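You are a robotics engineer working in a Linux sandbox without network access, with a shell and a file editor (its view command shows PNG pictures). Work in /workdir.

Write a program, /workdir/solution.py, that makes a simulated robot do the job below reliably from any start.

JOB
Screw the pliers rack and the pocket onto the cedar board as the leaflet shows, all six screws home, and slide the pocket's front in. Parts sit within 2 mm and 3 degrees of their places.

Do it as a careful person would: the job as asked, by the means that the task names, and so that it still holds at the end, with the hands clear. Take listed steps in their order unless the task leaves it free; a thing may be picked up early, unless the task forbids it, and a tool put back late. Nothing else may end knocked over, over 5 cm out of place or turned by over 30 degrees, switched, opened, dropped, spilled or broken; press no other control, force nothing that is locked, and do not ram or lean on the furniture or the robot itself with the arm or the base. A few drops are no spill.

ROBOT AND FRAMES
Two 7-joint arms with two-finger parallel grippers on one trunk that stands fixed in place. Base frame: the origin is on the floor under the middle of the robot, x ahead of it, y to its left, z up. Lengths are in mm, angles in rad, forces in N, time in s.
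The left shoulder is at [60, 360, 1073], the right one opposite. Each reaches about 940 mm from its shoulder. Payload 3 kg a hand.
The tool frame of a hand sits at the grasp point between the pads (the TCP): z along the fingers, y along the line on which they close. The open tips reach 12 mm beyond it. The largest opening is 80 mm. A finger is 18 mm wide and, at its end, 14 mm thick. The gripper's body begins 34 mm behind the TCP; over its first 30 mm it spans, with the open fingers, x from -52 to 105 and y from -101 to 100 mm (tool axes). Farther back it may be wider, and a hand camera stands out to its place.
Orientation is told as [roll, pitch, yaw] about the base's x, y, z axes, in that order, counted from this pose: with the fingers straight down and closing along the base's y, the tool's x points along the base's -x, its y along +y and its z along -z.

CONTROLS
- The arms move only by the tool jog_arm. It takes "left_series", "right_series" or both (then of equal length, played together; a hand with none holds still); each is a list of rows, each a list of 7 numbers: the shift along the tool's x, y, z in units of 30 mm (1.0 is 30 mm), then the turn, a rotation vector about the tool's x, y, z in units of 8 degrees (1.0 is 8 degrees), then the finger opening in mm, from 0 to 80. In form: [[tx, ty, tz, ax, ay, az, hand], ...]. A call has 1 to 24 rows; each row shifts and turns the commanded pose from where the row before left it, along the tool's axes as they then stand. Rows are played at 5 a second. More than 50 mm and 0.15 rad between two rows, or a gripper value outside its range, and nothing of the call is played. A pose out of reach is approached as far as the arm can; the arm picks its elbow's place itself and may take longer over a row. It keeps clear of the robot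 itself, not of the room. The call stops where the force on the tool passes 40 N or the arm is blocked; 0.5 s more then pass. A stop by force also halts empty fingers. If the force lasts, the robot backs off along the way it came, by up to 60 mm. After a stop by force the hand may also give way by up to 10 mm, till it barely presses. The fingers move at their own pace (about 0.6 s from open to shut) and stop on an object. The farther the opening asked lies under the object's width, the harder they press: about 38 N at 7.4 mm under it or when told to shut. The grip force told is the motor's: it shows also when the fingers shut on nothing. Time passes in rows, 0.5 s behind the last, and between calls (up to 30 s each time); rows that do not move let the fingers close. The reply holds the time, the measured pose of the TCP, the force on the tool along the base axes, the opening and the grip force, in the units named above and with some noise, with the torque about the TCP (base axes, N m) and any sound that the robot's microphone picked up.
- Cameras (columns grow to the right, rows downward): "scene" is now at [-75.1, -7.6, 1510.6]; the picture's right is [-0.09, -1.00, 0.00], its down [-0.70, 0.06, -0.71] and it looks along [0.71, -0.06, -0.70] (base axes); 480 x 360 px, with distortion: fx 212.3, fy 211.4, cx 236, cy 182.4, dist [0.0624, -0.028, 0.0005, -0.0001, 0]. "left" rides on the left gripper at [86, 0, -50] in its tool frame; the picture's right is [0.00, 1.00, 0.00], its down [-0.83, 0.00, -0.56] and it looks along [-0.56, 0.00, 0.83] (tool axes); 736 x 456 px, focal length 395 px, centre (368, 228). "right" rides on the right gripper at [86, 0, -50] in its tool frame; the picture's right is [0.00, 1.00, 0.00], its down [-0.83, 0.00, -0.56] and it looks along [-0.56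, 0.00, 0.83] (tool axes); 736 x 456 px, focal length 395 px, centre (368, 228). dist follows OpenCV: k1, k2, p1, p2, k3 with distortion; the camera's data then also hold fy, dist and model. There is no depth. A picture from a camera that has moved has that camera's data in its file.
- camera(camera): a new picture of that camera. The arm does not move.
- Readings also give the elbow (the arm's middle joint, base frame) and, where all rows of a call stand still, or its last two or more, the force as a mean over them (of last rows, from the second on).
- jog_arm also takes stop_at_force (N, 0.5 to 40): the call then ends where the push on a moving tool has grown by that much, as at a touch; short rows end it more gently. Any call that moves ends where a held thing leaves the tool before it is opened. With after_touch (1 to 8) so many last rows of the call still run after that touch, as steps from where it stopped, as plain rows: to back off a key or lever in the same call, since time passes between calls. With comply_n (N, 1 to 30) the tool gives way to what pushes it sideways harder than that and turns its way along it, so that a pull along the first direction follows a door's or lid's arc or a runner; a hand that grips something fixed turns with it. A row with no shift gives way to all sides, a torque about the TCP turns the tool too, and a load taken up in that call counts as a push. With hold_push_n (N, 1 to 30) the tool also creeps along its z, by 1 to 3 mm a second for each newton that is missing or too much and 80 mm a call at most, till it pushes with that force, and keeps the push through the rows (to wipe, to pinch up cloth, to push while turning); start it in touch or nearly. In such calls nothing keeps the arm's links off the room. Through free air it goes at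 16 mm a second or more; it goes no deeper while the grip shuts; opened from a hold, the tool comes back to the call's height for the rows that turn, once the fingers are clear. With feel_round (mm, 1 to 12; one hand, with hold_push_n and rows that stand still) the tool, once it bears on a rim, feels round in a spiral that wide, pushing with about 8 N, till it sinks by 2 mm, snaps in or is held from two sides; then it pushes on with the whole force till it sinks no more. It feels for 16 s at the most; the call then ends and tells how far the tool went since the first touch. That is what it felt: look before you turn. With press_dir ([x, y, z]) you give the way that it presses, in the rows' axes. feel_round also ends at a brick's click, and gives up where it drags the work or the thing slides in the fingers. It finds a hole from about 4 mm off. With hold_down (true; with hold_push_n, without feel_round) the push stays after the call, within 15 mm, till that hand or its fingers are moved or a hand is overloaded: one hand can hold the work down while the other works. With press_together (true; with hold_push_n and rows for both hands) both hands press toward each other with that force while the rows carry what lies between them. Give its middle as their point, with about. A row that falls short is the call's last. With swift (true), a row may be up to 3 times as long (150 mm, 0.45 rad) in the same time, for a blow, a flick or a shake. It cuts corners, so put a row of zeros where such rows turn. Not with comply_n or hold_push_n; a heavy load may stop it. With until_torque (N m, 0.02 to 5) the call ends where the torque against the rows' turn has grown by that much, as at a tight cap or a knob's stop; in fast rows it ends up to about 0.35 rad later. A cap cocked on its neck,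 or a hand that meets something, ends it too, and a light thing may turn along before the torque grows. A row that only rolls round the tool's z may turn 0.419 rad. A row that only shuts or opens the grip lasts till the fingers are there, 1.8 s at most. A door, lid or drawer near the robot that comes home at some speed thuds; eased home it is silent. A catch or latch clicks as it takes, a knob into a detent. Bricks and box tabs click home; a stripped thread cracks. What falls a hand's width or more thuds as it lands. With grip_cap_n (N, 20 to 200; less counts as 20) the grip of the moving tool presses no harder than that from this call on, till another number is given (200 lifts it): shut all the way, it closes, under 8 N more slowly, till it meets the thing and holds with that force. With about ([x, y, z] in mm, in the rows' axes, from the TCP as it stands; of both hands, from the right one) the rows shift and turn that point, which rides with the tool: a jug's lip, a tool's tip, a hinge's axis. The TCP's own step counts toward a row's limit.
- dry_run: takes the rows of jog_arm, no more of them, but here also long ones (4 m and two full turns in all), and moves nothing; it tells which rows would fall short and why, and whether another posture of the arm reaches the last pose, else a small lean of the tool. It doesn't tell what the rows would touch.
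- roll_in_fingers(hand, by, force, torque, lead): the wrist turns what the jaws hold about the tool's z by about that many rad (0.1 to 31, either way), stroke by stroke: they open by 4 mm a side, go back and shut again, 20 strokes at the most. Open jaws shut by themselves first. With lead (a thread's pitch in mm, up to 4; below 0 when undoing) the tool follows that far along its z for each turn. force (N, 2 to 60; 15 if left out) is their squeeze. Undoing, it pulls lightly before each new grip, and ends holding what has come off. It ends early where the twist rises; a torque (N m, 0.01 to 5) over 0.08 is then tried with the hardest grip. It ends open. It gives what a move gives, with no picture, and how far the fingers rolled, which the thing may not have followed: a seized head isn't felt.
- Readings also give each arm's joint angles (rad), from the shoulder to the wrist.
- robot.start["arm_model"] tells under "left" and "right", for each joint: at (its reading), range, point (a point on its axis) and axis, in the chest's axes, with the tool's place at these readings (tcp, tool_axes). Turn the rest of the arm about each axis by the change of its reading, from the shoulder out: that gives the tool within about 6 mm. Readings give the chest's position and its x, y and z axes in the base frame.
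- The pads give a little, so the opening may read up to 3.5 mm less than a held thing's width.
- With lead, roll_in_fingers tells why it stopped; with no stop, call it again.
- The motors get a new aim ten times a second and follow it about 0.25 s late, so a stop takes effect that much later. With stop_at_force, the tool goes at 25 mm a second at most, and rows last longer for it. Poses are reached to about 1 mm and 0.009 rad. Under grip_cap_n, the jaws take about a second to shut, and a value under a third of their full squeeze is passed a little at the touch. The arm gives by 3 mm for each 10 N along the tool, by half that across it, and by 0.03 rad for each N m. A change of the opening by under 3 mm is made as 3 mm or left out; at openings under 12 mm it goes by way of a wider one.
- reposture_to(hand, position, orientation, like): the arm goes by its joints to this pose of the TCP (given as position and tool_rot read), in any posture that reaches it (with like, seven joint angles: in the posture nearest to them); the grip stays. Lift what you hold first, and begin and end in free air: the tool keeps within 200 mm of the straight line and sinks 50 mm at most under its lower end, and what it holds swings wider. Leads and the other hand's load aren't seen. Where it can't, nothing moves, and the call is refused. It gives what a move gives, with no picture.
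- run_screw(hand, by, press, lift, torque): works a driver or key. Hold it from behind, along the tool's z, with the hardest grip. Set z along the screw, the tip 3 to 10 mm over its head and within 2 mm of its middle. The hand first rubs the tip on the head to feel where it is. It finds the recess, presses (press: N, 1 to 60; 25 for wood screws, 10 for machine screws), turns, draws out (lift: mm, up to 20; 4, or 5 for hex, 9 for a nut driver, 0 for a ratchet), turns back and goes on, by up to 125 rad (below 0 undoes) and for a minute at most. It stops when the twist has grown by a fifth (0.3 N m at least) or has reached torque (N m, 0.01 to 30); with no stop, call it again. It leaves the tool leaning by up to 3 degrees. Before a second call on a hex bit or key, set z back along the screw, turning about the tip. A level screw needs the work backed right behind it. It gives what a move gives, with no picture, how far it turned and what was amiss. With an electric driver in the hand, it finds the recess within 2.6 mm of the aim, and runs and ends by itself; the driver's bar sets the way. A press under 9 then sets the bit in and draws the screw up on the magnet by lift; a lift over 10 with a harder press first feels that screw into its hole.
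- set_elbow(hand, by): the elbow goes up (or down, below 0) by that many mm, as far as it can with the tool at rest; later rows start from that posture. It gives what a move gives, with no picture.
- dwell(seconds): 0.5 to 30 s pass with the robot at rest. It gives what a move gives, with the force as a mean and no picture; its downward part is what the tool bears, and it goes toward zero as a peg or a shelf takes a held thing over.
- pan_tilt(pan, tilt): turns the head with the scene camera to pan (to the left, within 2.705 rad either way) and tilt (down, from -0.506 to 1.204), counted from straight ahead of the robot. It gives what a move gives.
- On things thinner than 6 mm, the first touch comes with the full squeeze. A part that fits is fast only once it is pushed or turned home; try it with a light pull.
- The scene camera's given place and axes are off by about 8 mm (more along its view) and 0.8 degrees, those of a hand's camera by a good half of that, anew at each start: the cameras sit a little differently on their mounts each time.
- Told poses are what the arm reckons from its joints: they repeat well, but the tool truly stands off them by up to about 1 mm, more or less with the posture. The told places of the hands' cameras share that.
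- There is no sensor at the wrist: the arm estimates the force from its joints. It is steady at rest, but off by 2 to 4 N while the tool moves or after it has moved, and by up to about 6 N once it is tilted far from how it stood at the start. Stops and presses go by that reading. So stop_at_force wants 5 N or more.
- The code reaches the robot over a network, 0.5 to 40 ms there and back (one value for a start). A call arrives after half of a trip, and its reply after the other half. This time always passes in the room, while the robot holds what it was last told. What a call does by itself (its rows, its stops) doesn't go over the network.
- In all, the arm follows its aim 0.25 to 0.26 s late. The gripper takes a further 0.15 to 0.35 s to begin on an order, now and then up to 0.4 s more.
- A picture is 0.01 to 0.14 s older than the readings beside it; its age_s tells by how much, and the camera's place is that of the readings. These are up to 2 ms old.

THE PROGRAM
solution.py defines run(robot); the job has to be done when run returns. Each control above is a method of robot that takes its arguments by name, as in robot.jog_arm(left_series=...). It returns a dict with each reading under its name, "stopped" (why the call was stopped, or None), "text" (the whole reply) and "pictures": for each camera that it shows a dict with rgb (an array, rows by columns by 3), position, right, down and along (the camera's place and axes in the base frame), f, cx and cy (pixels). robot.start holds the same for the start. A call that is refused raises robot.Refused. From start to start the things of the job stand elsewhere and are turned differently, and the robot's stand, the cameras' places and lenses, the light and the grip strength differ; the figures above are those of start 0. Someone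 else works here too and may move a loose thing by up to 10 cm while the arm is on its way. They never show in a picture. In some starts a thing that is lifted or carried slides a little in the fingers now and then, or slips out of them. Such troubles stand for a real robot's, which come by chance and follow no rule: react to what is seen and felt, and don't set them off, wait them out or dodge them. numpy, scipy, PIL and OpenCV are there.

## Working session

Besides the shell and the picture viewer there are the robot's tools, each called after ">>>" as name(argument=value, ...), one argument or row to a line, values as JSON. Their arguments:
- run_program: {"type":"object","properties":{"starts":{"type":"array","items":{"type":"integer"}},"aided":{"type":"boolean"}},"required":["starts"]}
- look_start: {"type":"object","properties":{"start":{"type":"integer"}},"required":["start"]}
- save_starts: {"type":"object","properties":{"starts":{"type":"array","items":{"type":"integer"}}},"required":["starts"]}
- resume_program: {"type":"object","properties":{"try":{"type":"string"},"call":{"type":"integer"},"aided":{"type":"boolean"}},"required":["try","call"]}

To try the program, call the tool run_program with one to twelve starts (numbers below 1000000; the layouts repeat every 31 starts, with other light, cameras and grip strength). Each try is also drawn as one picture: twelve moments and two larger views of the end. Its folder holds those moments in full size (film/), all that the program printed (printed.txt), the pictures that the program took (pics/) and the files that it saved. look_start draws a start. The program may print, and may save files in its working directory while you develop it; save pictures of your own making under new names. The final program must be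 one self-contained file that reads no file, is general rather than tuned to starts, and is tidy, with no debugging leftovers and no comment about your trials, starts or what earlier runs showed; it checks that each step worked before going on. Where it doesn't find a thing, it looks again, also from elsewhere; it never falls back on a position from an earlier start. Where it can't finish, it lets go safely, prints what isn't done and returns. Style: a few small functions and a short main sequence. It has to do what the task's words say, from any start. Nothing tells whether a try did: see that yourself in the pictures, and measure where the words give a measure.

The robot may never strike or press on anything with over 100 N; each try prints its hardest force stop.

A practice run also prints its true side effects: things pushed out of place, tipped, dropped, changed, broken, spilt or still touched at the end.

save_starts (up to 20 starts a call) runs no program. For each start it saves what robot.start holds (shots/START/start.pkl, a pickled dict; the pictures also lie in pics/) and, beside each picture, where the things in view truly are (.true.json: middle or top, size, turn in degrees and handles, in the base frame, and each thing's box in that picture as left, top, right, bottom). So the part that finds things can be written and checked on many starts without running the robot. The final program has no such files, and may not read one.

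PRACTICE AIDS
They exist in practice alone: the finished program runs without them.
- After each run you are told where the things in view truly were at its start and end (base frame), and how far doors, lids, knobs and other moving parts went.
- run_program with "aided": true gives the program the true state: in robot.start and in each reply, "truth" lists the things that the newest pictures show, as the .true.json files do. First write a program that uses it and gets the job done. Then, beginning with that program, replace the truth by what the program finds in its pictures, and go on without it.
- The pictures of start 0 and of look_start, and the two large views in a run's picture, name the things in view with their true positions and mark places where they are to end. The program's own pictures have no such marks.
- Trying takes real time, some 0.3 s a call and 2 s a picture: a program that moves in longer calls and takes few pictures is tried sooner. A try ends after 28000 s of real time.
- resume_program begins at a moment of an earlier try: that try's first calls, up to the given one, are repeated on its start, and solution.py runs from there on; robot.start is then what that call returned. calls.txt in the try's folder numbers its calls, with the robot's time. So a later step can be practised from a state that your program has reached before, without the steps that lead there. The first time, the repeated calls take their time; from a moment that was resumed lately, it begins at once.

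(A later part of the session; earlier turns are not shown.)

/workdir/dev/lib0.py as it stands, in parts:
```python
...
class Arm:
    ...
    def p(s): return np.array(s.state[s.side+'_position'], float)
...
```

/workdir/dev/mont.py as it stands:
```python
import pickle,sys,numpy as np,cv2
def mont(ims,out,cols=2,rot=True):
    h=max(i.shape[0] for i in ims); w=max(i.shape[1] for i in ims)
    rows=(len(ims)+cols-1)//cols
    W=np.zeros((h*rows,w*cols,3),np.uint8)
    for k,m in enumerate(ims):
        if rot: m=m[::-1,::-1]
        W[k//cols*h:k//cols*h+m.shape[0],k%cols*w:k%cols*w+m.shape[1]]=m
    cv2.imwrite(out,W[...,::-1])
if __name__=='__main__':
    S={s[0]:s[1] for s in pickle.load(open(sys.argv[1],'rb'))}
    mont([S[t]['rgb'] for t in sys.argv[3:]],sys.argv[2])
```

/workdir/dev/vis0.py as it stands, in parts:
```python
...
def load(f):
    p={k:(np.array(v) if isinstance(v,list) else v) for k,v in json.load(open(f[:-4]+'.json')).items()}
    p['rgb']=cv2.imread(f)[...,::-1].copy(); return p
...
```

View /workdir/pics/m.png

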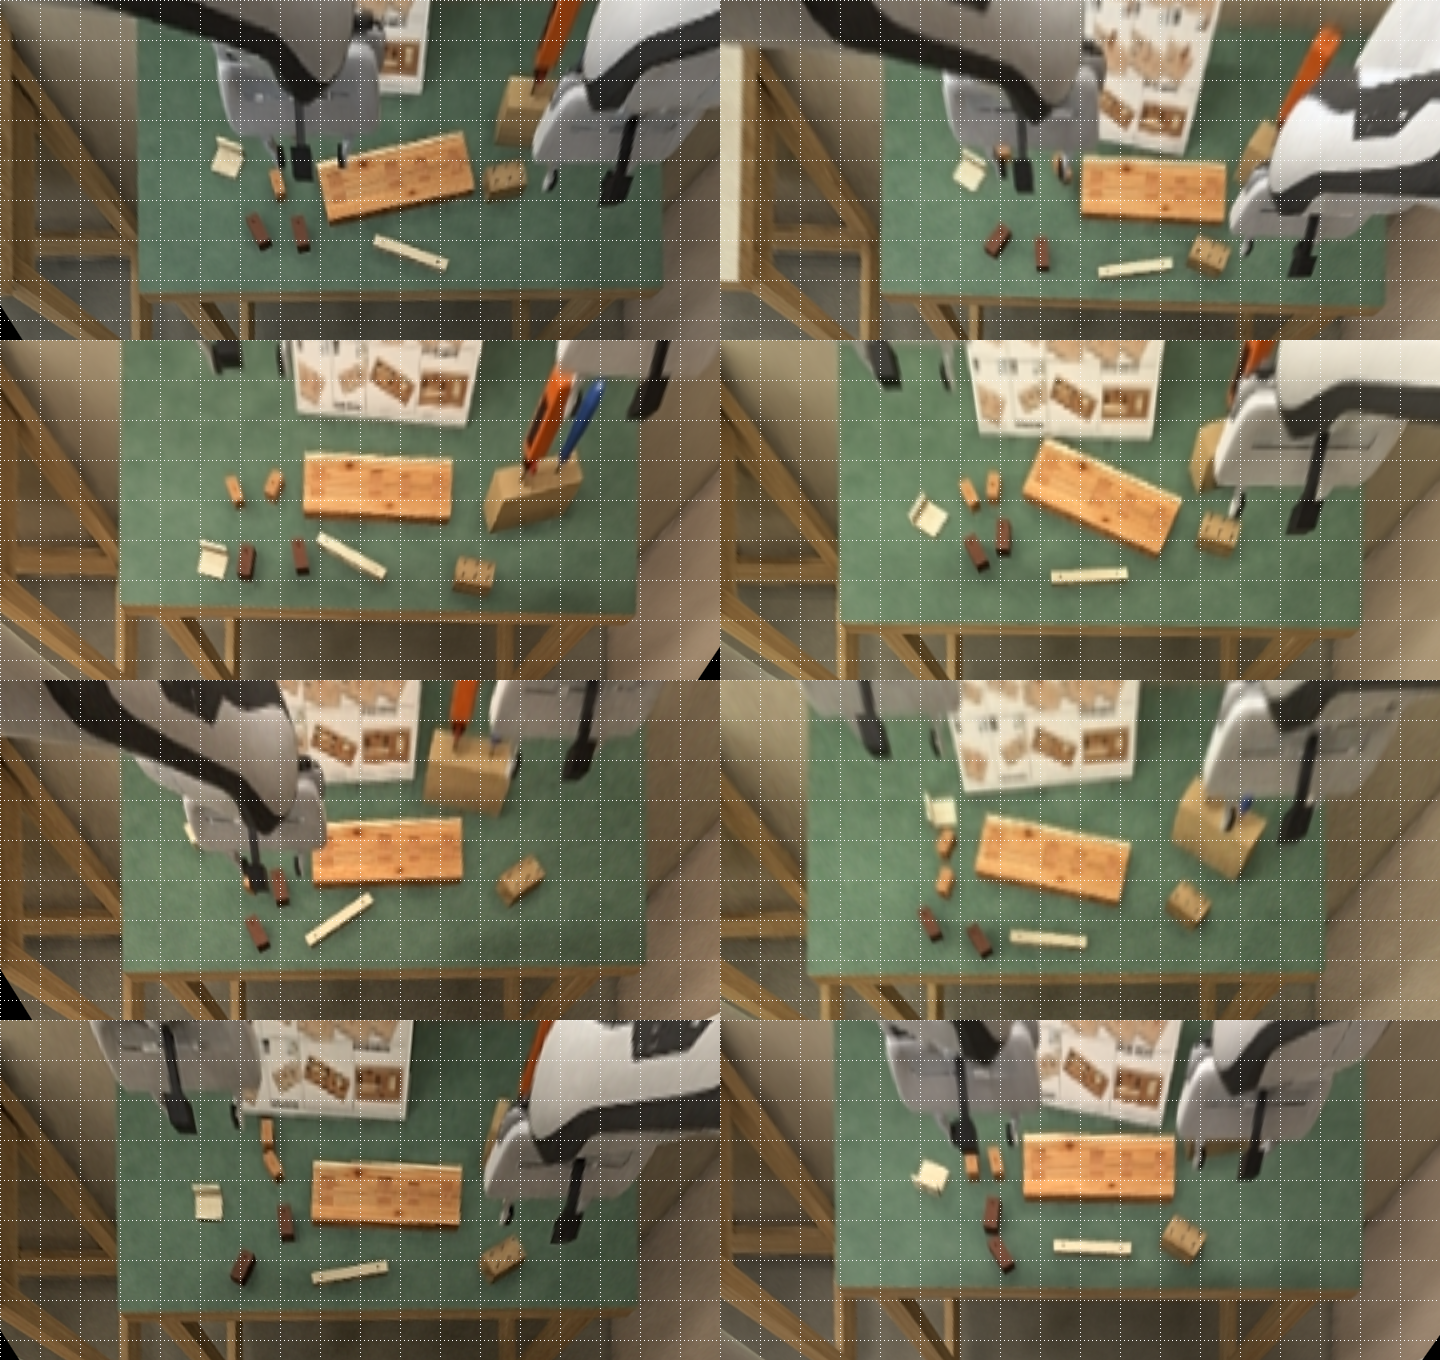

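>>> run_program(
  starts=[4],
)

```text
start 4: the program ran to its end; ended at 79 s after 44 calls; force stops 1, the hardest at 40 N; side effects: none; picture: runs/012_start4/film.png
truly, at the start (base frame, mm): cedar board middle [783.0, -186.0, 749.0], turned -91.0 degrees; walnut spacer middle [615.0, 93.0, 750.0], turned -176.0 degrees; walnut spacer middle [645.0, 203.0, 750.0], turned 147.0 degrees; pliers bar middle [587.0, -143.0, 747.0], turned -81.0 degrees; grooved cherry block middle [830.0, 43.0, 750.0], turned -152.0 degrees; grooved cherry block middle [882.0, 195.0, 750.0], turned 21.0 degrees; pocket front middle [819.0, 277.0, 750.0], turned -120.0 degrees; wood screw middle [615.0, -292.0, 761.0], turned -111.0 degrees; wood screw middle [604.0, -320.0, 761.0], turned -111.0 degrees; wood screw middle [593.0, -348.0, 761.0], turned -111.0 degrees; wood screw middle [643.0, -303.0, 761.0], turned -111.0 degrees; wood screw middle [632.0, -331.0, 761.0], turned -111.0 degrees; wood screw middle [621.0, -359.0, 761.0], turned -111.0 degrees; screw stand middle [617.0, -326.0, 754.0], turned -111.0 degrees; electric cross screwdriver middle [839.0, -458.0, 899.0], turned -122.0 degrees
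truly, at the end (base frame, mm): cedar board middle [743.0, -160.0, 749.0], turned -90.0 degrees; walnut spacer middle [615.0, 93.0, 750.0], turned -176.0 degrees; walnut spacer middle [645.0, 203.0, 750.0], turned 147.0 degrees; pliers bar middle [587.0, -143.0, 747.0], turned -81.0 degrees; grooved cherry block middle [830.0, 44.0, 750.0], turned -152.0 degrees; grooved cherry block middle [882.0, 195.0, 750.0], turned 21.0 degrees; pocket front middle [819.0, 277.0, 750.0], turned -120.0 degrees; wood screw middle [615.0, -292.0, 761.0], turned -111.0 degrees; wood screw middle [604.0, -320.0, 761.0], turned -111.0 degrees; wood screw middle [593.0, -348.0, 761.0], turned -111.0 degrees; wood screw middle [643.0, -303.0, 761.0], turned -111.0 degrees; wood screw middle [632.0, -331.0, 761.0], turned -111.0 degrees; wood screw middle [621.0, -359.0, 761.0], turned -111.0 degrees; screw stand middle [617.0, -326.0, 754.0], turned -111.0 degrees; tool block middle [817.0, -494.0, 775.0], turned -122.0 degrees; holder board leaflet middle [1016.0, -71.0, 873.0], turned -99.0 degrees
ed pose now lies on the row's line, as far along as the tool got
stopped stopped in row 10 (left hand): the force on the tool changed by as much as was asked; the commanded pose now lies on the row's line, as far along as the tool got
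1 0.5 left t 45.1 [759.4 430.6 755.2] [-0.002, 0.497, 3.14] F [0.  1.6 3.8] T [-0.27, 0.22, 0.08] open 0.0 34.1 stopped in row 10 (left hand): the force on the tool changed by as much as was asked; the commanded pose now lies on the row's line, as far along as the tool got
stopped stopped in row 10 (left hand): the force on the tool passed its limit at 40 N (the readings are from after the stop); the commanded pose is now the measured one
1 0.7 left t 50.7 [760.1 429.9 755. ] [-0.005, 0.705, 3.135] F [1.  1.9 1.2] T [-0.12, 0.24, 0.04] open 0.0 0.1 stopped in row 10 (left hand): the force on the tool passed its limit at 40 N (the readings are from after the stop); the commanded pose is now the measured one
stopped stopped in row 10 (left hand): the force on the tool changed by as much as was asked; the commanded pose now lies on the row's line, as far along as the tool got
1 0.9 left t 56.4 [759.9 430.1 754.5] [-0.005, 0.901, 3.138] F [1.7 2.  2.4] T [-0.14, 0.35, -0.15] open 0.0 0.0 stopped in row 10 (left hand): the force on the tool changed by as much as was asked; the commanded pose now lies on the row's line, as far along as the tool got
{'stopped': None, 'text': 'left hand would fall short: row 1, 2 (row 1: joint 2 at its end (1 is at the shoulder); short by 33.0 mm and 0.0 rad; no clear posture reaches the last pose from here)', 'left hand would fall short': 'row 1, 2 (row 1: joint 2 at its end (1 is at the shoulder); short by 33.0 mm and 0.0 rad; no clear posture reaches the last pose from here)', 'pictures': {}}
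{'stopped': None, 'text': 'every row is in reach', 'every row is in reach': '', 'pictures': {}}
stopped stopped in row 8 (left hand): the force on the tool changed by as much as was asked; the commanded pose now lies on the row's line, as far along as the tool got
stopped stopped in row 8 (right hand): the force on the tool changed by as much as was asked; the commanded pose now lies on the row's line, as far along as the tool got
drag left t 77.0 [704.2 -10.2 771.5] [-0.003, -0.007, -0.002] F [ 6.2 -1.  10.6] T [-0.08, 0.19, 0.19] open 0.0 0.2 None
    > stops so far: 1, the hardest at 40 N
 right t 77.0 [ 704.3 -301.2  771.2] [0.0, -0.007, -0.002] F [ 6.2 -3.5  6.9] T [0.04, 0.18, -0.05] open 0.0 30.5 None
```

```bash
cd /workdir; grep -E '^[01] 0' runs/012_start4/printed.txt | cut -c1-70; cat > dev/layouts.py <<'E'
import json,glob,re,numpy as np,pickle
def layout(s):
    T={}
    for ss in [s,s+31]:
      for c in ['scene','left','right']:
        try: d=json.load(open(f'/workdir/shots/{ss}/pics/000_{c}.true.json'))
        except: continue
        for t in d['things']: T[(t['name'],tuple(t['centre']))]=t
    out={}
    for (n,c),t in T.items():
        if 'yaw' in t: out.setdefault(n,[]).append((c[0],c[1],t['yaw']))
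    if 'screw stand' not in out:
        w=np.array(out['wood screw']); out['screw stand']=[(*w[:,:2].mean(0),w[0,2])]
    return out
E
python3 - <<'E'
import sys; sys.path.insert(0,'/workdir/dev')
from layouts import *; from vis0 import *
edges={}
for s in range(31):
    d=pickle.load(open(f'shots/{s}/start.pkl','rb')); p=d['pictures']['scene']
    x,y=np.meshgrid(np.arange(400,700,2.),np.arange(900,-900,-4.),indexing='ij')
    X=np.stack([x,y,x*0+740],-1).reshape(-1,3)-p['position']
    C=X@np.array([p['right'],p['down'],p['along']]).T
    uv,_=cv2.projectPoints(C,np.zeros(3),np.zeros(3),np.array([[p['f'],0,p['cx']],[0,p['fy'],p['cy']],[0,0,1]]),p['dist'])
    uv=uv.reshape(*x.shape,2).astype(np.float32)
    im=cv2.remap(p['rgb'],uv[...,0],uv[...,1],cv2.INTER_LINEAR).astype(float)
    g=(im[...,1]>im[...,0]*1.12)
    k=np.argmax(g[:,130:320].mean(1)>.5); row=np.where(g[k+5:k+15].mean(0)>.5)[0]
    L=layout(s); far=[(n.split()[-1],int(np.hypot(q[0]-60,q[1]-360)),int(q[2])) for n in ['grooved cherry block','pocket front','walnut spacer','pliers bar'] for q in L[n] if np.hypot(q[0]-60,q[1]-360)>785]
    print(s,'edge',x[k,0],'y',y[0,row[0]],y[0,row[-1]],'board',L['cedar board'][0],'stand',np.round(L['screw stand'][0][:2]),far)
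E
```

```text
0 0 left t 10.7 [759.4 429.7 752.3] [0.0, 0.0, 0.0] F [-0.2  2.3  0.2]
0 0.25 left t 16.8 [760.7 430.  754.3] [-0.002, -0.242, 0.002] F [ 0.7
0 0.35 left t 22.2 [759.2 430.2 754.7] [-0.004, -0.349, 0.002] F [0.  
0 0.45 left t 27.7 [759.8 430.5 755.3] [0.002, -0.45, 0.0] F [-1.4  2.
0 0.6 left t 33.5 [760.6 430.2 755.4] [-0.002, -0.602, 0.002] F [-1.7 
1 0.5 left t 45.1 [759.4 430.6 755.2] [-0.002, 0.497, 3.14] F [0.  1.6
1 0.7 left t 50.7 [760.1 429.9 755. ] [-0.005, 0.705, 3.135] F [1.  1.
1 0.9 left t 56.4 [759.9 430.1 754.5] [-0.005, 0.901, 3.138] F [1.7 2.
0 edge 530.0 y 548.0 -748.0 board (776.0, -88.0, -78.0) stand [ 765. -352.] [('block', 880, 165)]
1 edge 538.0 y 572.0 -716.0 board (805.0, -62.0, -75.0) stand [ 576. -267.] [('block', 872, -176), ('front', 821, -146)]
2 edge 530.0 y 708.0 -564.0 board (775.0, 50.0, -85.0) stand [ 680. -255.] [('block', 820, -25)]
3 edge 518.0 y 508.0 -752.0 board (785.0, -80.0, -95.0) stand [ 701. -356.] []
4 edge 512.0 y 488.0 -756.0 board (783.0, -186.0, -91.0) stand [ 617. -326.] [('block', 832, -152), ('block', 838, 21)]
5 edge 534.0 y 540.0 -732.0 board (765.0, -72.0, -92.0) stand [ 606. -279.] [('block', 857, 160)]
6 edge 538.0 y 620.0 -664.0 board (806.0, -27.0, -80.0) stand [ 628. -360.] [('block', 801, 31)]
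7 edge 502.0 y 592.0 -712.0 board (800.0, -36.0, -107.0) stand [ 708. -375.] [('block', 829, -13), ('front', 797, 123)]
8 edge 526.0 y 708.0 -584.0 board (760.0, 52.0, -84.0) stand [ 635. -227.] [('block', 806, 153)]
9 edge 592.0 y 604.0 -696.0 board (839.0, -46.0, -90.0) stand [ 666. -249.] [('block', 803, -167), ('block', 794, 2)]
10 edge 588.0 y 592.0 -680.0 board (853.0, -41.0, -91.0) stand [ 638. -280.] [('block', 805, 156)]Traceback (most recent call last):
  File "<stdin>", line 15, in <module>
IndexError: index 0 is out of bounds for axis 0 with size 0
```

```bash
cd /workdir
cat > dev/p1.py <<'E'
"""Builds the holder board of the leaflet: pliers rack, pocket and the pocket's front.

Poses are 4x4 matrices in the base frame (mm, rad). A part's frame lies in the middle of its
underside with x along its length; the board's x runs from the rack to the pocket.
"""
import itertools

import cv2
import numpy as np
from numpy.linalg import inv, norm
from scipy.optimize import least_squares
from scipy.spatial.transform import Rotation

TABLE = 740.0
QUARTER = np.pi / 2
UP = np.array([0.0, 0.0, 1.0])
DOWN = np.diag([-1.0, 1.0, -1.0, 1.0])


class Setback(Exception):
    """A step has not worked."""


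# ---------------------------------------------------------------- poses

def frame(x=0.0, y=0.0, z=0.0, yaw=0.0, pitch=0.0, roll=0.0):
    pose = np.eye(4)
    pose[:3, :3] = Rotation.from_euler('xyz', [roll, pitch, yaw]).as_matrix()
    pose[:3, 3] = x, y, z
    return pose


def hand_at(point, yaw=0.0, tilt=0.0):
    """Tool pose with the fingers down, turned by yaw and leaning forward by tilt."""
    return frame(*point, yaw, -tilt) @ DOWN


def apply(pose, points):
    return np.asarray(points, float) @ pose[:3, :3].T + pose[:3, 3]


def raised(pose, height):
    return frame(z=height) @ pose


def yaw_of(pose):
    return np.arctan2(-pose[0, 1], pose[1, 1])


def wrap(angle):
    return (angle + np.pi) % (2 * np.pi) - np.pi


def apart(a, b):
    """Distance and angle between two poses."""
    return norm(a[:3, 3] - b[:3, 3]), Rotation.from_matrix(a[:3, :3].T @ b[:3, :3]).magnitude()


# ---------------------------------------------------------------- shapes of the things

def box(length, width, top, x=0.0, y=0.0, bottom=0.0):
    return np.array([[x - length / 2, y - width / 2, bottom], [x + length / 2, y + width / 2, top]])


def corners(solid):
    return np.array(list(itertools.product(*solid.T)))


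def outline(solid):
    return [(a, b) for a, b in itertools.combinations(corners(solid), 2) if (a != b).sum() == 1]


def circle(x, y, z, radius):
    points = [(x + radius * np.cos(a), y + radius * np.sin(a), z) for a in np.linspace(0, 2 * np.pi, 13)]
    return list(zip(points, points[1:]))


class Shape:
    """A thing's edges as points with directions, the boxes it fills, and its hue."""

    def __init__(self, name, solids, lines, hue=None, spacing=3.0):
        self.name, self.solids, self.hue = name, solids, hue
        self.bounds = np.array([np.min(solids, axis=(0, 1)), np.max(solids, axis=(0, 1))])
        self.size = self.bounds[1] - self.bounds[0]
        points, directions = [], []
        for a, b in np.array(lines, float):
            count = max(1, int(norm(b - a) / spacing))
            points += [a + (b - a) * (i + 0.5) / count for i in range(count)]
            directions += [(b - a) / norm(b - a)] * count
        self.points, self.directions = np.array(points), np.array(directions)


def plain_shape(name, solid, hue, holes=(), radius=4.2):
    rims = [line for x in holes for line in circle(x, 0, solid[1, 2], radius)]
    return Shape(name, [solid], outline(solid) + rims, hue)


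def board_shape():
    recesses = [box(33, 73, 19, x, bottom=16) for x in (-145, -5)]
    recesses += [box(27, 57, 19, x, bottom=16) for x in (66, 146)]
    solids = [box(360, 140, 16)]
    for low, high in recesses:
        x, width = (low[0] + high[0]) / 2, high[0] - low[0]
        solids += [box(width + 8, 4, 19, x, y) for y in (low[1] - 2, high[1] + 2)]
        solids += [box(4, 2 * high[1], 19, side) for side in (low[0] - 2, high[0] + 2)]
    solids += [box(360, 30, 19, y=y) for y in (-55, 55)] + [box(16, 140, 19, x) for x in (-172, 172)]
    lines = [line for solid in [box(360, 140, 19)] + recesses for line in outline(solid)]
    return Shape('board', solids, lines, spacing=5.0)


def block_shape():
    body, groove = box(56, 26, 20), box(56, 6.3, 15.8, y=-9.85, bottom=9.2)
    solids = [box(56, 26, 9.2), box(56, 26, 20, bottom=15.8), box(56, 19.7, 20, y=3.15)]
    notch = [(a, b) for a, b in outline(groove) if a[1] > -12 or a[2] == b[2]]
    return Shape('grooved block', solids, outline(body) + notch + circle(0, 0, 20, 4.2), (0.8, 0.35), 2.0)


def front_shape():
    plate, lip = box(56, 65, 5, x=-5), box(10, 65, 20, x=28)
    return Shape('pocket front', [plate, lip], outline(plate) + outline(lip), (0.42, 0.0))


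def driver_shape():
    """The electric driver from its tip up, with the red end of its bar toward -x."""
    body, bar = box(42, 42, 220, bottom=112), box(14, 8, 106, x=-22, bottom=98)
    flanks = [((-16.5, y, 118), (-16.5, y, 214)) for y in (-20.8, 20.8)]
    foot = [((-20.3, -15, 114.5), (-20.3, 15, 114.5))]
    return Shape('driver', [body + [[2, 2, 2], [-2, -2, 0]], bar], flanks + foot + outline(bar), spacing=2.0)


BOARD, BLOCK, FRONT, DRIVER = board_shape(), block_shape(), front_shape(), driver_shape()
SPACER = plain_shape('spacer', box(72, 32, 20), (0.8, -0.05), holes=[20])
BAR = plain_shape('pliers bar', box(186, 24, 14), (0.42, 0.0), holes=[-70, 70])
STAND = plain_shape('screw stand', box(90, 60, 28), (0.58, 0.2))
HOLDER = plain_shape('tool block', box(190, 70, 70), (0.55, 0.2))
PILOTS = np.array([[-145, 20, 16], [-5, 20, 16], [66, 0, 16], [146, 0, 16]], float)


# ---------------------------------------------------------------- pictures

def nominal_mount():
    mount, lean = np.eye(4), np.arctan2(0.5613, 0.8277)
    mount[:3] = [[0, -np.cos(lean), -np.sin(lean), 86], [1, 0, 0, 0], [0, -np.sin(lean), np.cos(lean), -50]]
    return mount


def told_camera(picture):
    camera = np.eye(4)
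    camera[:3, :3] = Rotation.from_matrix(np.column_stack([picture[k] for k in ('right', 'down', 'along')])).as_matrix()
    camera[:3, 3] = picture['position']
    return camera


class View:
    """A picture of a hand's camera, with the things that are known to hide parts of it."""

    def __init__(self, picture, tool, mount, opening):
        self.tool, self.mount, self.focal = tool, mount, picture['f']
        self.centre = np.array([picture['cx'], picture['cy']]) - 0.5
        self.image = cv2.GaussianBlur(np.asarray(picture['rgb'], np.float32), (0, 0), 0.7)
        self.screens = [(tool, [box(24, 34, 14, y=side * (opening / 2 + 15), bottom=-40) for side in (-1, 1)])]

    @property
    def camera(self):
        return self.tool @ self.mount

    def project(self, points):
        local = apply(inv(self.camera), points)
        return self.centre + self.focal * local[..., :2] / np.maximum(local[..., 2:], 1.0)

    def on_plane(self, pixels, height):
        """The points at that height which these pixels show."""
        flat = (np.asarray(pixels, float) - self.centre) / self.focal
        rays = np.concatenate([flat, np.ones_like(flat[..., :1])], -1) @ self.camera[:3, :3].T
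        return self.camera[:3, 3] + rays * (height - self.camera[2, 3]) / np.minimum(rays[..., 2:], -0.05)

    def sample(self, pixels):
        pixels = pixels.astype(np.float32)
        return cv2.remap(self.image, pixels[..., 0], pixels[..., 1], cv2.INTER_LINEAR, borderMode=cv2.BORDER_REPLICATE)

    def shows(self, points, own=()):
        """Which of these points lie in the picture with nothing known in front of them."""
        pixels = self.project(points)
        seen = np.all((pixels > 4) & (pixels < np.array(self.image.shape[1::-1]) - 5), axis=-1)
        for pose, solids in [*self.screens, *own]:
            eye = apply(inv(pose), self.camera[:3, 3])
            rays = apply(inv(pose), points) - eye + 1e-9
            for low, high in solids:
                a, b = (low + 0.2 - eye) / rays, (high - 0.2 - eye) / rays
                seen &= np.minimum(a, b).max(-1).clip(0) > np.minimum(np.maximum(a, b).min(-1), 1)
        return seen

    def from_above(self, pose, half, step):
        """The plane z = 0 of pose as a picture (rows along its x), and the points of its pixels."""
        x, y = np.meshgrid(*[np.arange(-h, h + step / 2, step) for h in np.broadcast_to(half, 2)], indexing='ij')
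        points = apply(pose, np.stack([x, y, 0 * x], -1))
        return self.sample(self.project(points)), points


def hues(rgb):
    """Red against green and green against blue, whatever the brightness."""
    return -np.diff(np.log(np.asarray(rgb) + 6.0), axis=-1)


def edge_profiles(view, shape, pose, free, reach):
    """For each visible edge point: the contrast along its normal, and how a change of pose shifts it."""
    seen = view.shows(apply(pose, shape.points), [(pose, shape.solids)])
    if seen.sum() < 10:
        raise Setback(f'the {shape.name} is not in view')
    points = shape.points[seen]
    pixels = view.project(apply(pose, points))
    along = view.project(apply(pose, points + 0.5 * shape.directions[seen])) - pixels
    normals = along[:, ::-1] * [-1, 1] / (norm(along, axis=1, keepdims=True) + 1e-9)
    units = {name: 1.0 if name in 'xyz' else 2 / shape.size.max() for name in free}
    middle = frame(*shape.bounds.mean(0))

    def changed(change):
        return pose @ middle @ frame(**{n: c * units[n] for n, c in zip(free, change)}) @ inv(middle)

    shifts = np.stack([((view.project(apply(changed(0.1 * e), points)) - pixels) * normals).sum(1) / 0.1
                       for e in np.eye(len(free))], axis=1)
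    span = int(2 * min(np.abs(shifts).sum(1).max() * reach, 150)) + 10
    line = pixels[:, None] + normals[:, None] * (np.arange(-span, span + 1) / 2)[:, None]
    colour = sum(view.sample(line + side * normals[:, None, ::-1] * [-1, 1]) for side in (-1, 0, 1)) / 3
    slope = norm(colour[:, 2:] - colour[:, :-2], axis=2)
    return slope / (norm(colour[:, span], axis=1, keepdims=True) + 60), shifts, changed


def search_pose(view, shape, pose, free, reach):
    """The pose, within reach (mm), at which the most edges of the shape meet contrast."""
    contrast, shifts, changed = edge_profiles(view, shape, pose, free, reach)
    count = int(np.clip(reach * np.abs(shifts).max() / 1.5, 3, 12))
    width = max(1.0, reach * np.abs(shifts).max() / count)
    merit = cv2.dilate(contrast / (contrast + 0.04), np.ones((1, 2 * int(width / 1.5) + 1)))
    merit = cv2.GaussianBlur(merit, (0, 1), width)
    changes = np.array(list(itertools.product(np.linspace(-reach, reach, 2 * count + 1), repeat=len(free))), np.float32)
    some = np.arange(0, len(shifts), 1 + len(shifts) // 220)
    columns = (2 * changes @ shifts[some].T.astype(np.float32) + merit.shape[1] / 2).astype(np.int32)
    return changed(changes[merit[some, columns.clip(0, merit.shape[1] - 1)].sum(1).argmax()])


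def refine_pose(view, shape, pose, free, window):
    """One least-squares step onto the nearest edges; also gives the share of edge points that met one."""
    contrast, shifts, changed = edge_profiles(view, shape, pose, free, 0)
    offsets = (np.arange(contrast.shape[1]) - contrast.shape[1] // 2) / 2
    left, mid, right = contrast[:, :-2], contrast[:, 1:-1], contrast[:, 2:]
    peaks = (mid >= left) & (mid > right) & (np.abs(offsets[1:-1]) <= window)
    best = (mid * peaks / (1 + (offsets[1:-1] / window) ** 2)).argmax(1)
    left, mid, right, peaks = (a[np.arange(len(best)), best] for a in (left, mid, right, peaks))
    gaps = offsets[1:-1][best] + peaks * (right - left) / 4 / (2 * mid - left - right + 1e-9)
    trust, change = peaks * mid / (mid + 0.04), np.zeros(len(free))
    for _ in range(6):
        weights = trust / (1 + ((gaps - shifts @ change) / (window / 3)) ** 2)
        change = np.linalg.solve((shifts.T * weights) @ shifts + 0.3 * np.eye(len(free)), shifts.T @ (weights * gaps))
    return changed(change), np.mean(peaks & (mid > 0.018) & (np.abs(gaps - shifts @ change) < 1.0))


ON_TABLE = ('x', 'y', 'yaw')
ANYHOW = ('x', 'y', 'z', 'yaw', 'pitch', 'roll')


def fit(view, shape, pose, reach=4.0, free=ON_TABLE, fine=None):
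    """Lays the shape's edges onto the picture, starting at pose. Gives the pose and the match (0 to 1)."""
    while reach > 1.0:
        pose = search_pose(view, shape, pose, free, reach)
        reach /= 3.5
    for window in (3.0, 2.0, 1.5):
        pose, match = refine_pose(view, shape, pose, fine or free, window)
    return pose, match
E
cat > dev/tv.py <<'E'
import sys; sys.path.insert(0,'/workdir/dev')
import json,time
exec(open('/workdir/dev/p1.py').read())
from mont import mont
def loadpic(f):
    p={k:(np.array(v) if isinstance(v,list) else v) for k,v in json.load(open(f[:-4]+'.json')).items()}
    p['rgb']=cv2.imread(f)[...,::-1].copy(); return p
def mk(p,x,opening=80):
    x=np.array(x,float); D=np.eye(4); D[:3,3]=x[:3]; D[:3,:3]=Rotation.from_rotvec(x[3:6]/200).as_matrix()
    return View(p,told_camera(p)@inv(nominal_mount()),nominal_mount()@D,opening)
C21={'right':[-2.08,1.7,0.09,-0.48,-0.52,-1.24],'left':[0.75,0.66,-4.17,-0.53,-0.88,0.91]}
def draw(v,items,s=1,crop=None):
    im=cv2.resize(v.image.clip(0,255).astype(np.uint8),None,fx=s,fy=s,interpolation=cv2.INTER_CUBIC)
    for sh,T in items:
        P=apply(T,sh.points); P=P[v.shows(P,[(T,sh.solids)])]
        for u in v.project(P): cv2.circle(im,tuple(((u+.5)*s*16-8).astype(int)),8,(0,255,255),-1,cv2.LINE_AA,4)
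    if crop: im=im[crop[1]*s:crop[3]*s,crop[0]*s:crop[2]*s]
    return im
def desc(T):
    return np.round(T[:3,3],2).tolist(),np.degrees(Rotation.from_matrix(T[:3,:3]).as_euler('xyz')).round(2).tolist()
E
python3 - <<'E'
exec(open('/workdir/dev/tv.py').read())
import pickle
S={s[0]:s[1] for s in pickle.load(open('runs/006_start21/shots.pkl','rb'))}
r=np.radians; rng=np.random.default_rng(0)
def t(tag,side,sh,x,y,a):
    v=mk(S[tag],C21[side]); t0=time.time(); o=[]
    for k in range(3):
        d=rng.uniform(-6,6,3); T,m=fit(v,sh,frame(x+d[0],y+d[1],740,r(a)+d[2]*2/sh.size.max()),9); o.append((desc(T)[0][:2],desc(T)[1][2],round(float(m),2)))
    print(tag,sh.name,o,round((time.time()-t0)/3,2))
for k in [0,1,5,7,9]: t(f'right{k}','right',BOARD,753,-1,-96)
for k in [0,3,5]: t(f'left{k}','left',BOARD,753,-1,-96)
t('bar','right',BAR,603,72,-92)
for g in ['sp','sp2']: t(g,'left',SPACER,668,253,20); t(g,'left',SPACER,668,253,200)
for g in ['bl','bl2','bl3']: t(g,'left',BLOCK,758,256,-12); t(g,'left',BLOCK,758,256,168)
for g in ['fr','fr2']: t(g,'left',FRONT,907,388,23);t(g,'left',FRONT,907,388,113)
v=mk(loadpic('runs/008_start21/pics/116_right.png'),C21['right'],42)
T0=v.tool@frame(0,0,195.5)@DOWN
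v2=mk(loadpic('runs/008_start21/pics/115_left.png'),C21['left'],45)
v3=mk(loadpic('runs/007_start21/pics/032_right.png'),C21['right'],80)
mont([draw(v,[(DRIVER,T0)],3,(270,110,470,300)),draw(v2,[(DRIVER,T0)],3,(270,266,470,456))],'pics/m.png',rot=True)
E
```

```text
right0 board [([754.09, -1.54], -96.38, 0.93), ([754.08, -1.55], -96.38, 0.94), ([754.09, -1.54], -96.38, 0.93)] 0.04
right1 board [([753.96, -1.57], -96.34, 0.93), ([753.96, -1.57], -96.34, 0.93), ([753.96, -1.57], -96.34, 0.93)] 0.06
right5 board [([754.01, -1.8], -96.3, 0.66), ([754.01, -1.8], -96.3, 0.68), ([754.01, -1.81], -96.3, 0.67)] 0.04
right7 board [([753.64, -1.54], -96.37, 0.83), ([753.65, -1.54], -96.37, 0.84), ([753.65, -1.54], -96.37, 0.84)] 0.04
right9 board [([754.51, -2.03], -96.38, 0.93), ([754.52, -2.03], -96.38, 0.93), ([754.51, -2.03], -96.38, 0.92)] 0.03
left0 board [([753.31, -1.53], -96.3, 0.86), ([753.31, -1.53], -96.3, 0.86), ([753.31, -1.53], -96.3, 0.86)] 0.03
left3 board [([753.46, -1.58], -96.34, 0.85), ([753.46, -1.58], -96.34, 0.85), ([753.46, -1.58], -96.34, 0.86)] 0.05
left5 board [([753.22, -0.7], -96.3, 0.63), ([753.22, -0.7], -96.3, 0.63), ([753.22, -0.7], -96.3, 0.63)] 0.04
bar pliers bar [([604.17, 71.23], -92.13, 0.98), ([604.17, 71.22], -92.13, 0.98), ([604.17, 71.23], -92.13, 0.98)] 0.02
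sp spacer [([668.51, 252.6], 19.55, 1.0), ([668.51, 252.6], 19.55, 1.0), ([668.51, 252.6], 19.55, 1.0)] 0.02
sp spacer [([668.42, 252.57], -160.43, 0.9), ([668.42, 252.57], -160.43, 0.9), ([668.43, 252.57], -160.43, 0.9)] 0.02
sp2 spacer [([667.88, 253.01], 19.59, 0.85), ([667.88, 253.01], 19.59, 0.85), ([667.88, 253.01], 19.59, 0.85)] 0.03
sp2 spacer [([667.87, 253.0], -160.42, 0.78), ([667.87, 253.0], -160.42, 0.78), ([667.87, 253.0], -160.42, 0.78)] 0.03
bl grooved block [([758.16, 256.17], -11.67, 0.9), ([758.17, 256.17], -11.67, 0.9), ([758.16, 256.17], -11.67, 0.88)] 0.03
bl grooved block [([758.2, 256.24], 168.17, 0.76), ([758.2, 256.24], 168.13, 0.75), ([758.2, 256.24], 168.13, 0.75)] 0.03
bl2 grooved block [([757.47, 257.16], -11.78, 0.82), ([757.47, 257.16], -11.79, 0.83), ([757.47, 257.17], -11.79, 0.82)] 0.03
bl2 grooved block [([757.48, 257.27], 168.25, 0.82), ([757.49, 257.27], 168.25, 0.82), ([757.48, 257.27], 168.25, 0.82)] 0.03
bl3 grooved block [([758.64, 256.19], -11.84, 0.81), ([758.63, 256.19], -11.86, 0.81), ([758.62, 256.19], -11.86, 0.82)] 0.03
bl3 grooved block [([758.57, 256.21], 168.16, 0.91), ([758.58, 256.2], 168.16, 0.89), ([758.59, 256.2], 168.16, 0.89)] 0.04
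fr pocket front [([907.3, 388.1], 22.51, 0.87), ([907.3, 388.1], 22.51, 0.87), ([907.31, 388.08], 22.53, 0.87)] 0.03
fr pocket front [([906.8, 387.83], 112.47, 0.4), ([906.79, 387.83], 112.46, 0.4), ([903.06, 396.77], 112.57, 0.39)] 0.03
fr2 pocket front [([907.27, 387.37], 22.47, 0.96), ([907.27, 387.37], 22.48, 0.96), ([907.27, 387.37], 22.48, 0.96)] 0.04
fr2 pocket front [([906.87, 386.77], 112.49, 0.51), ([906.87, 386.77], 112.49, 0.51), ([906.87, 386.77], 112.48, 0.52)] 0.04
```

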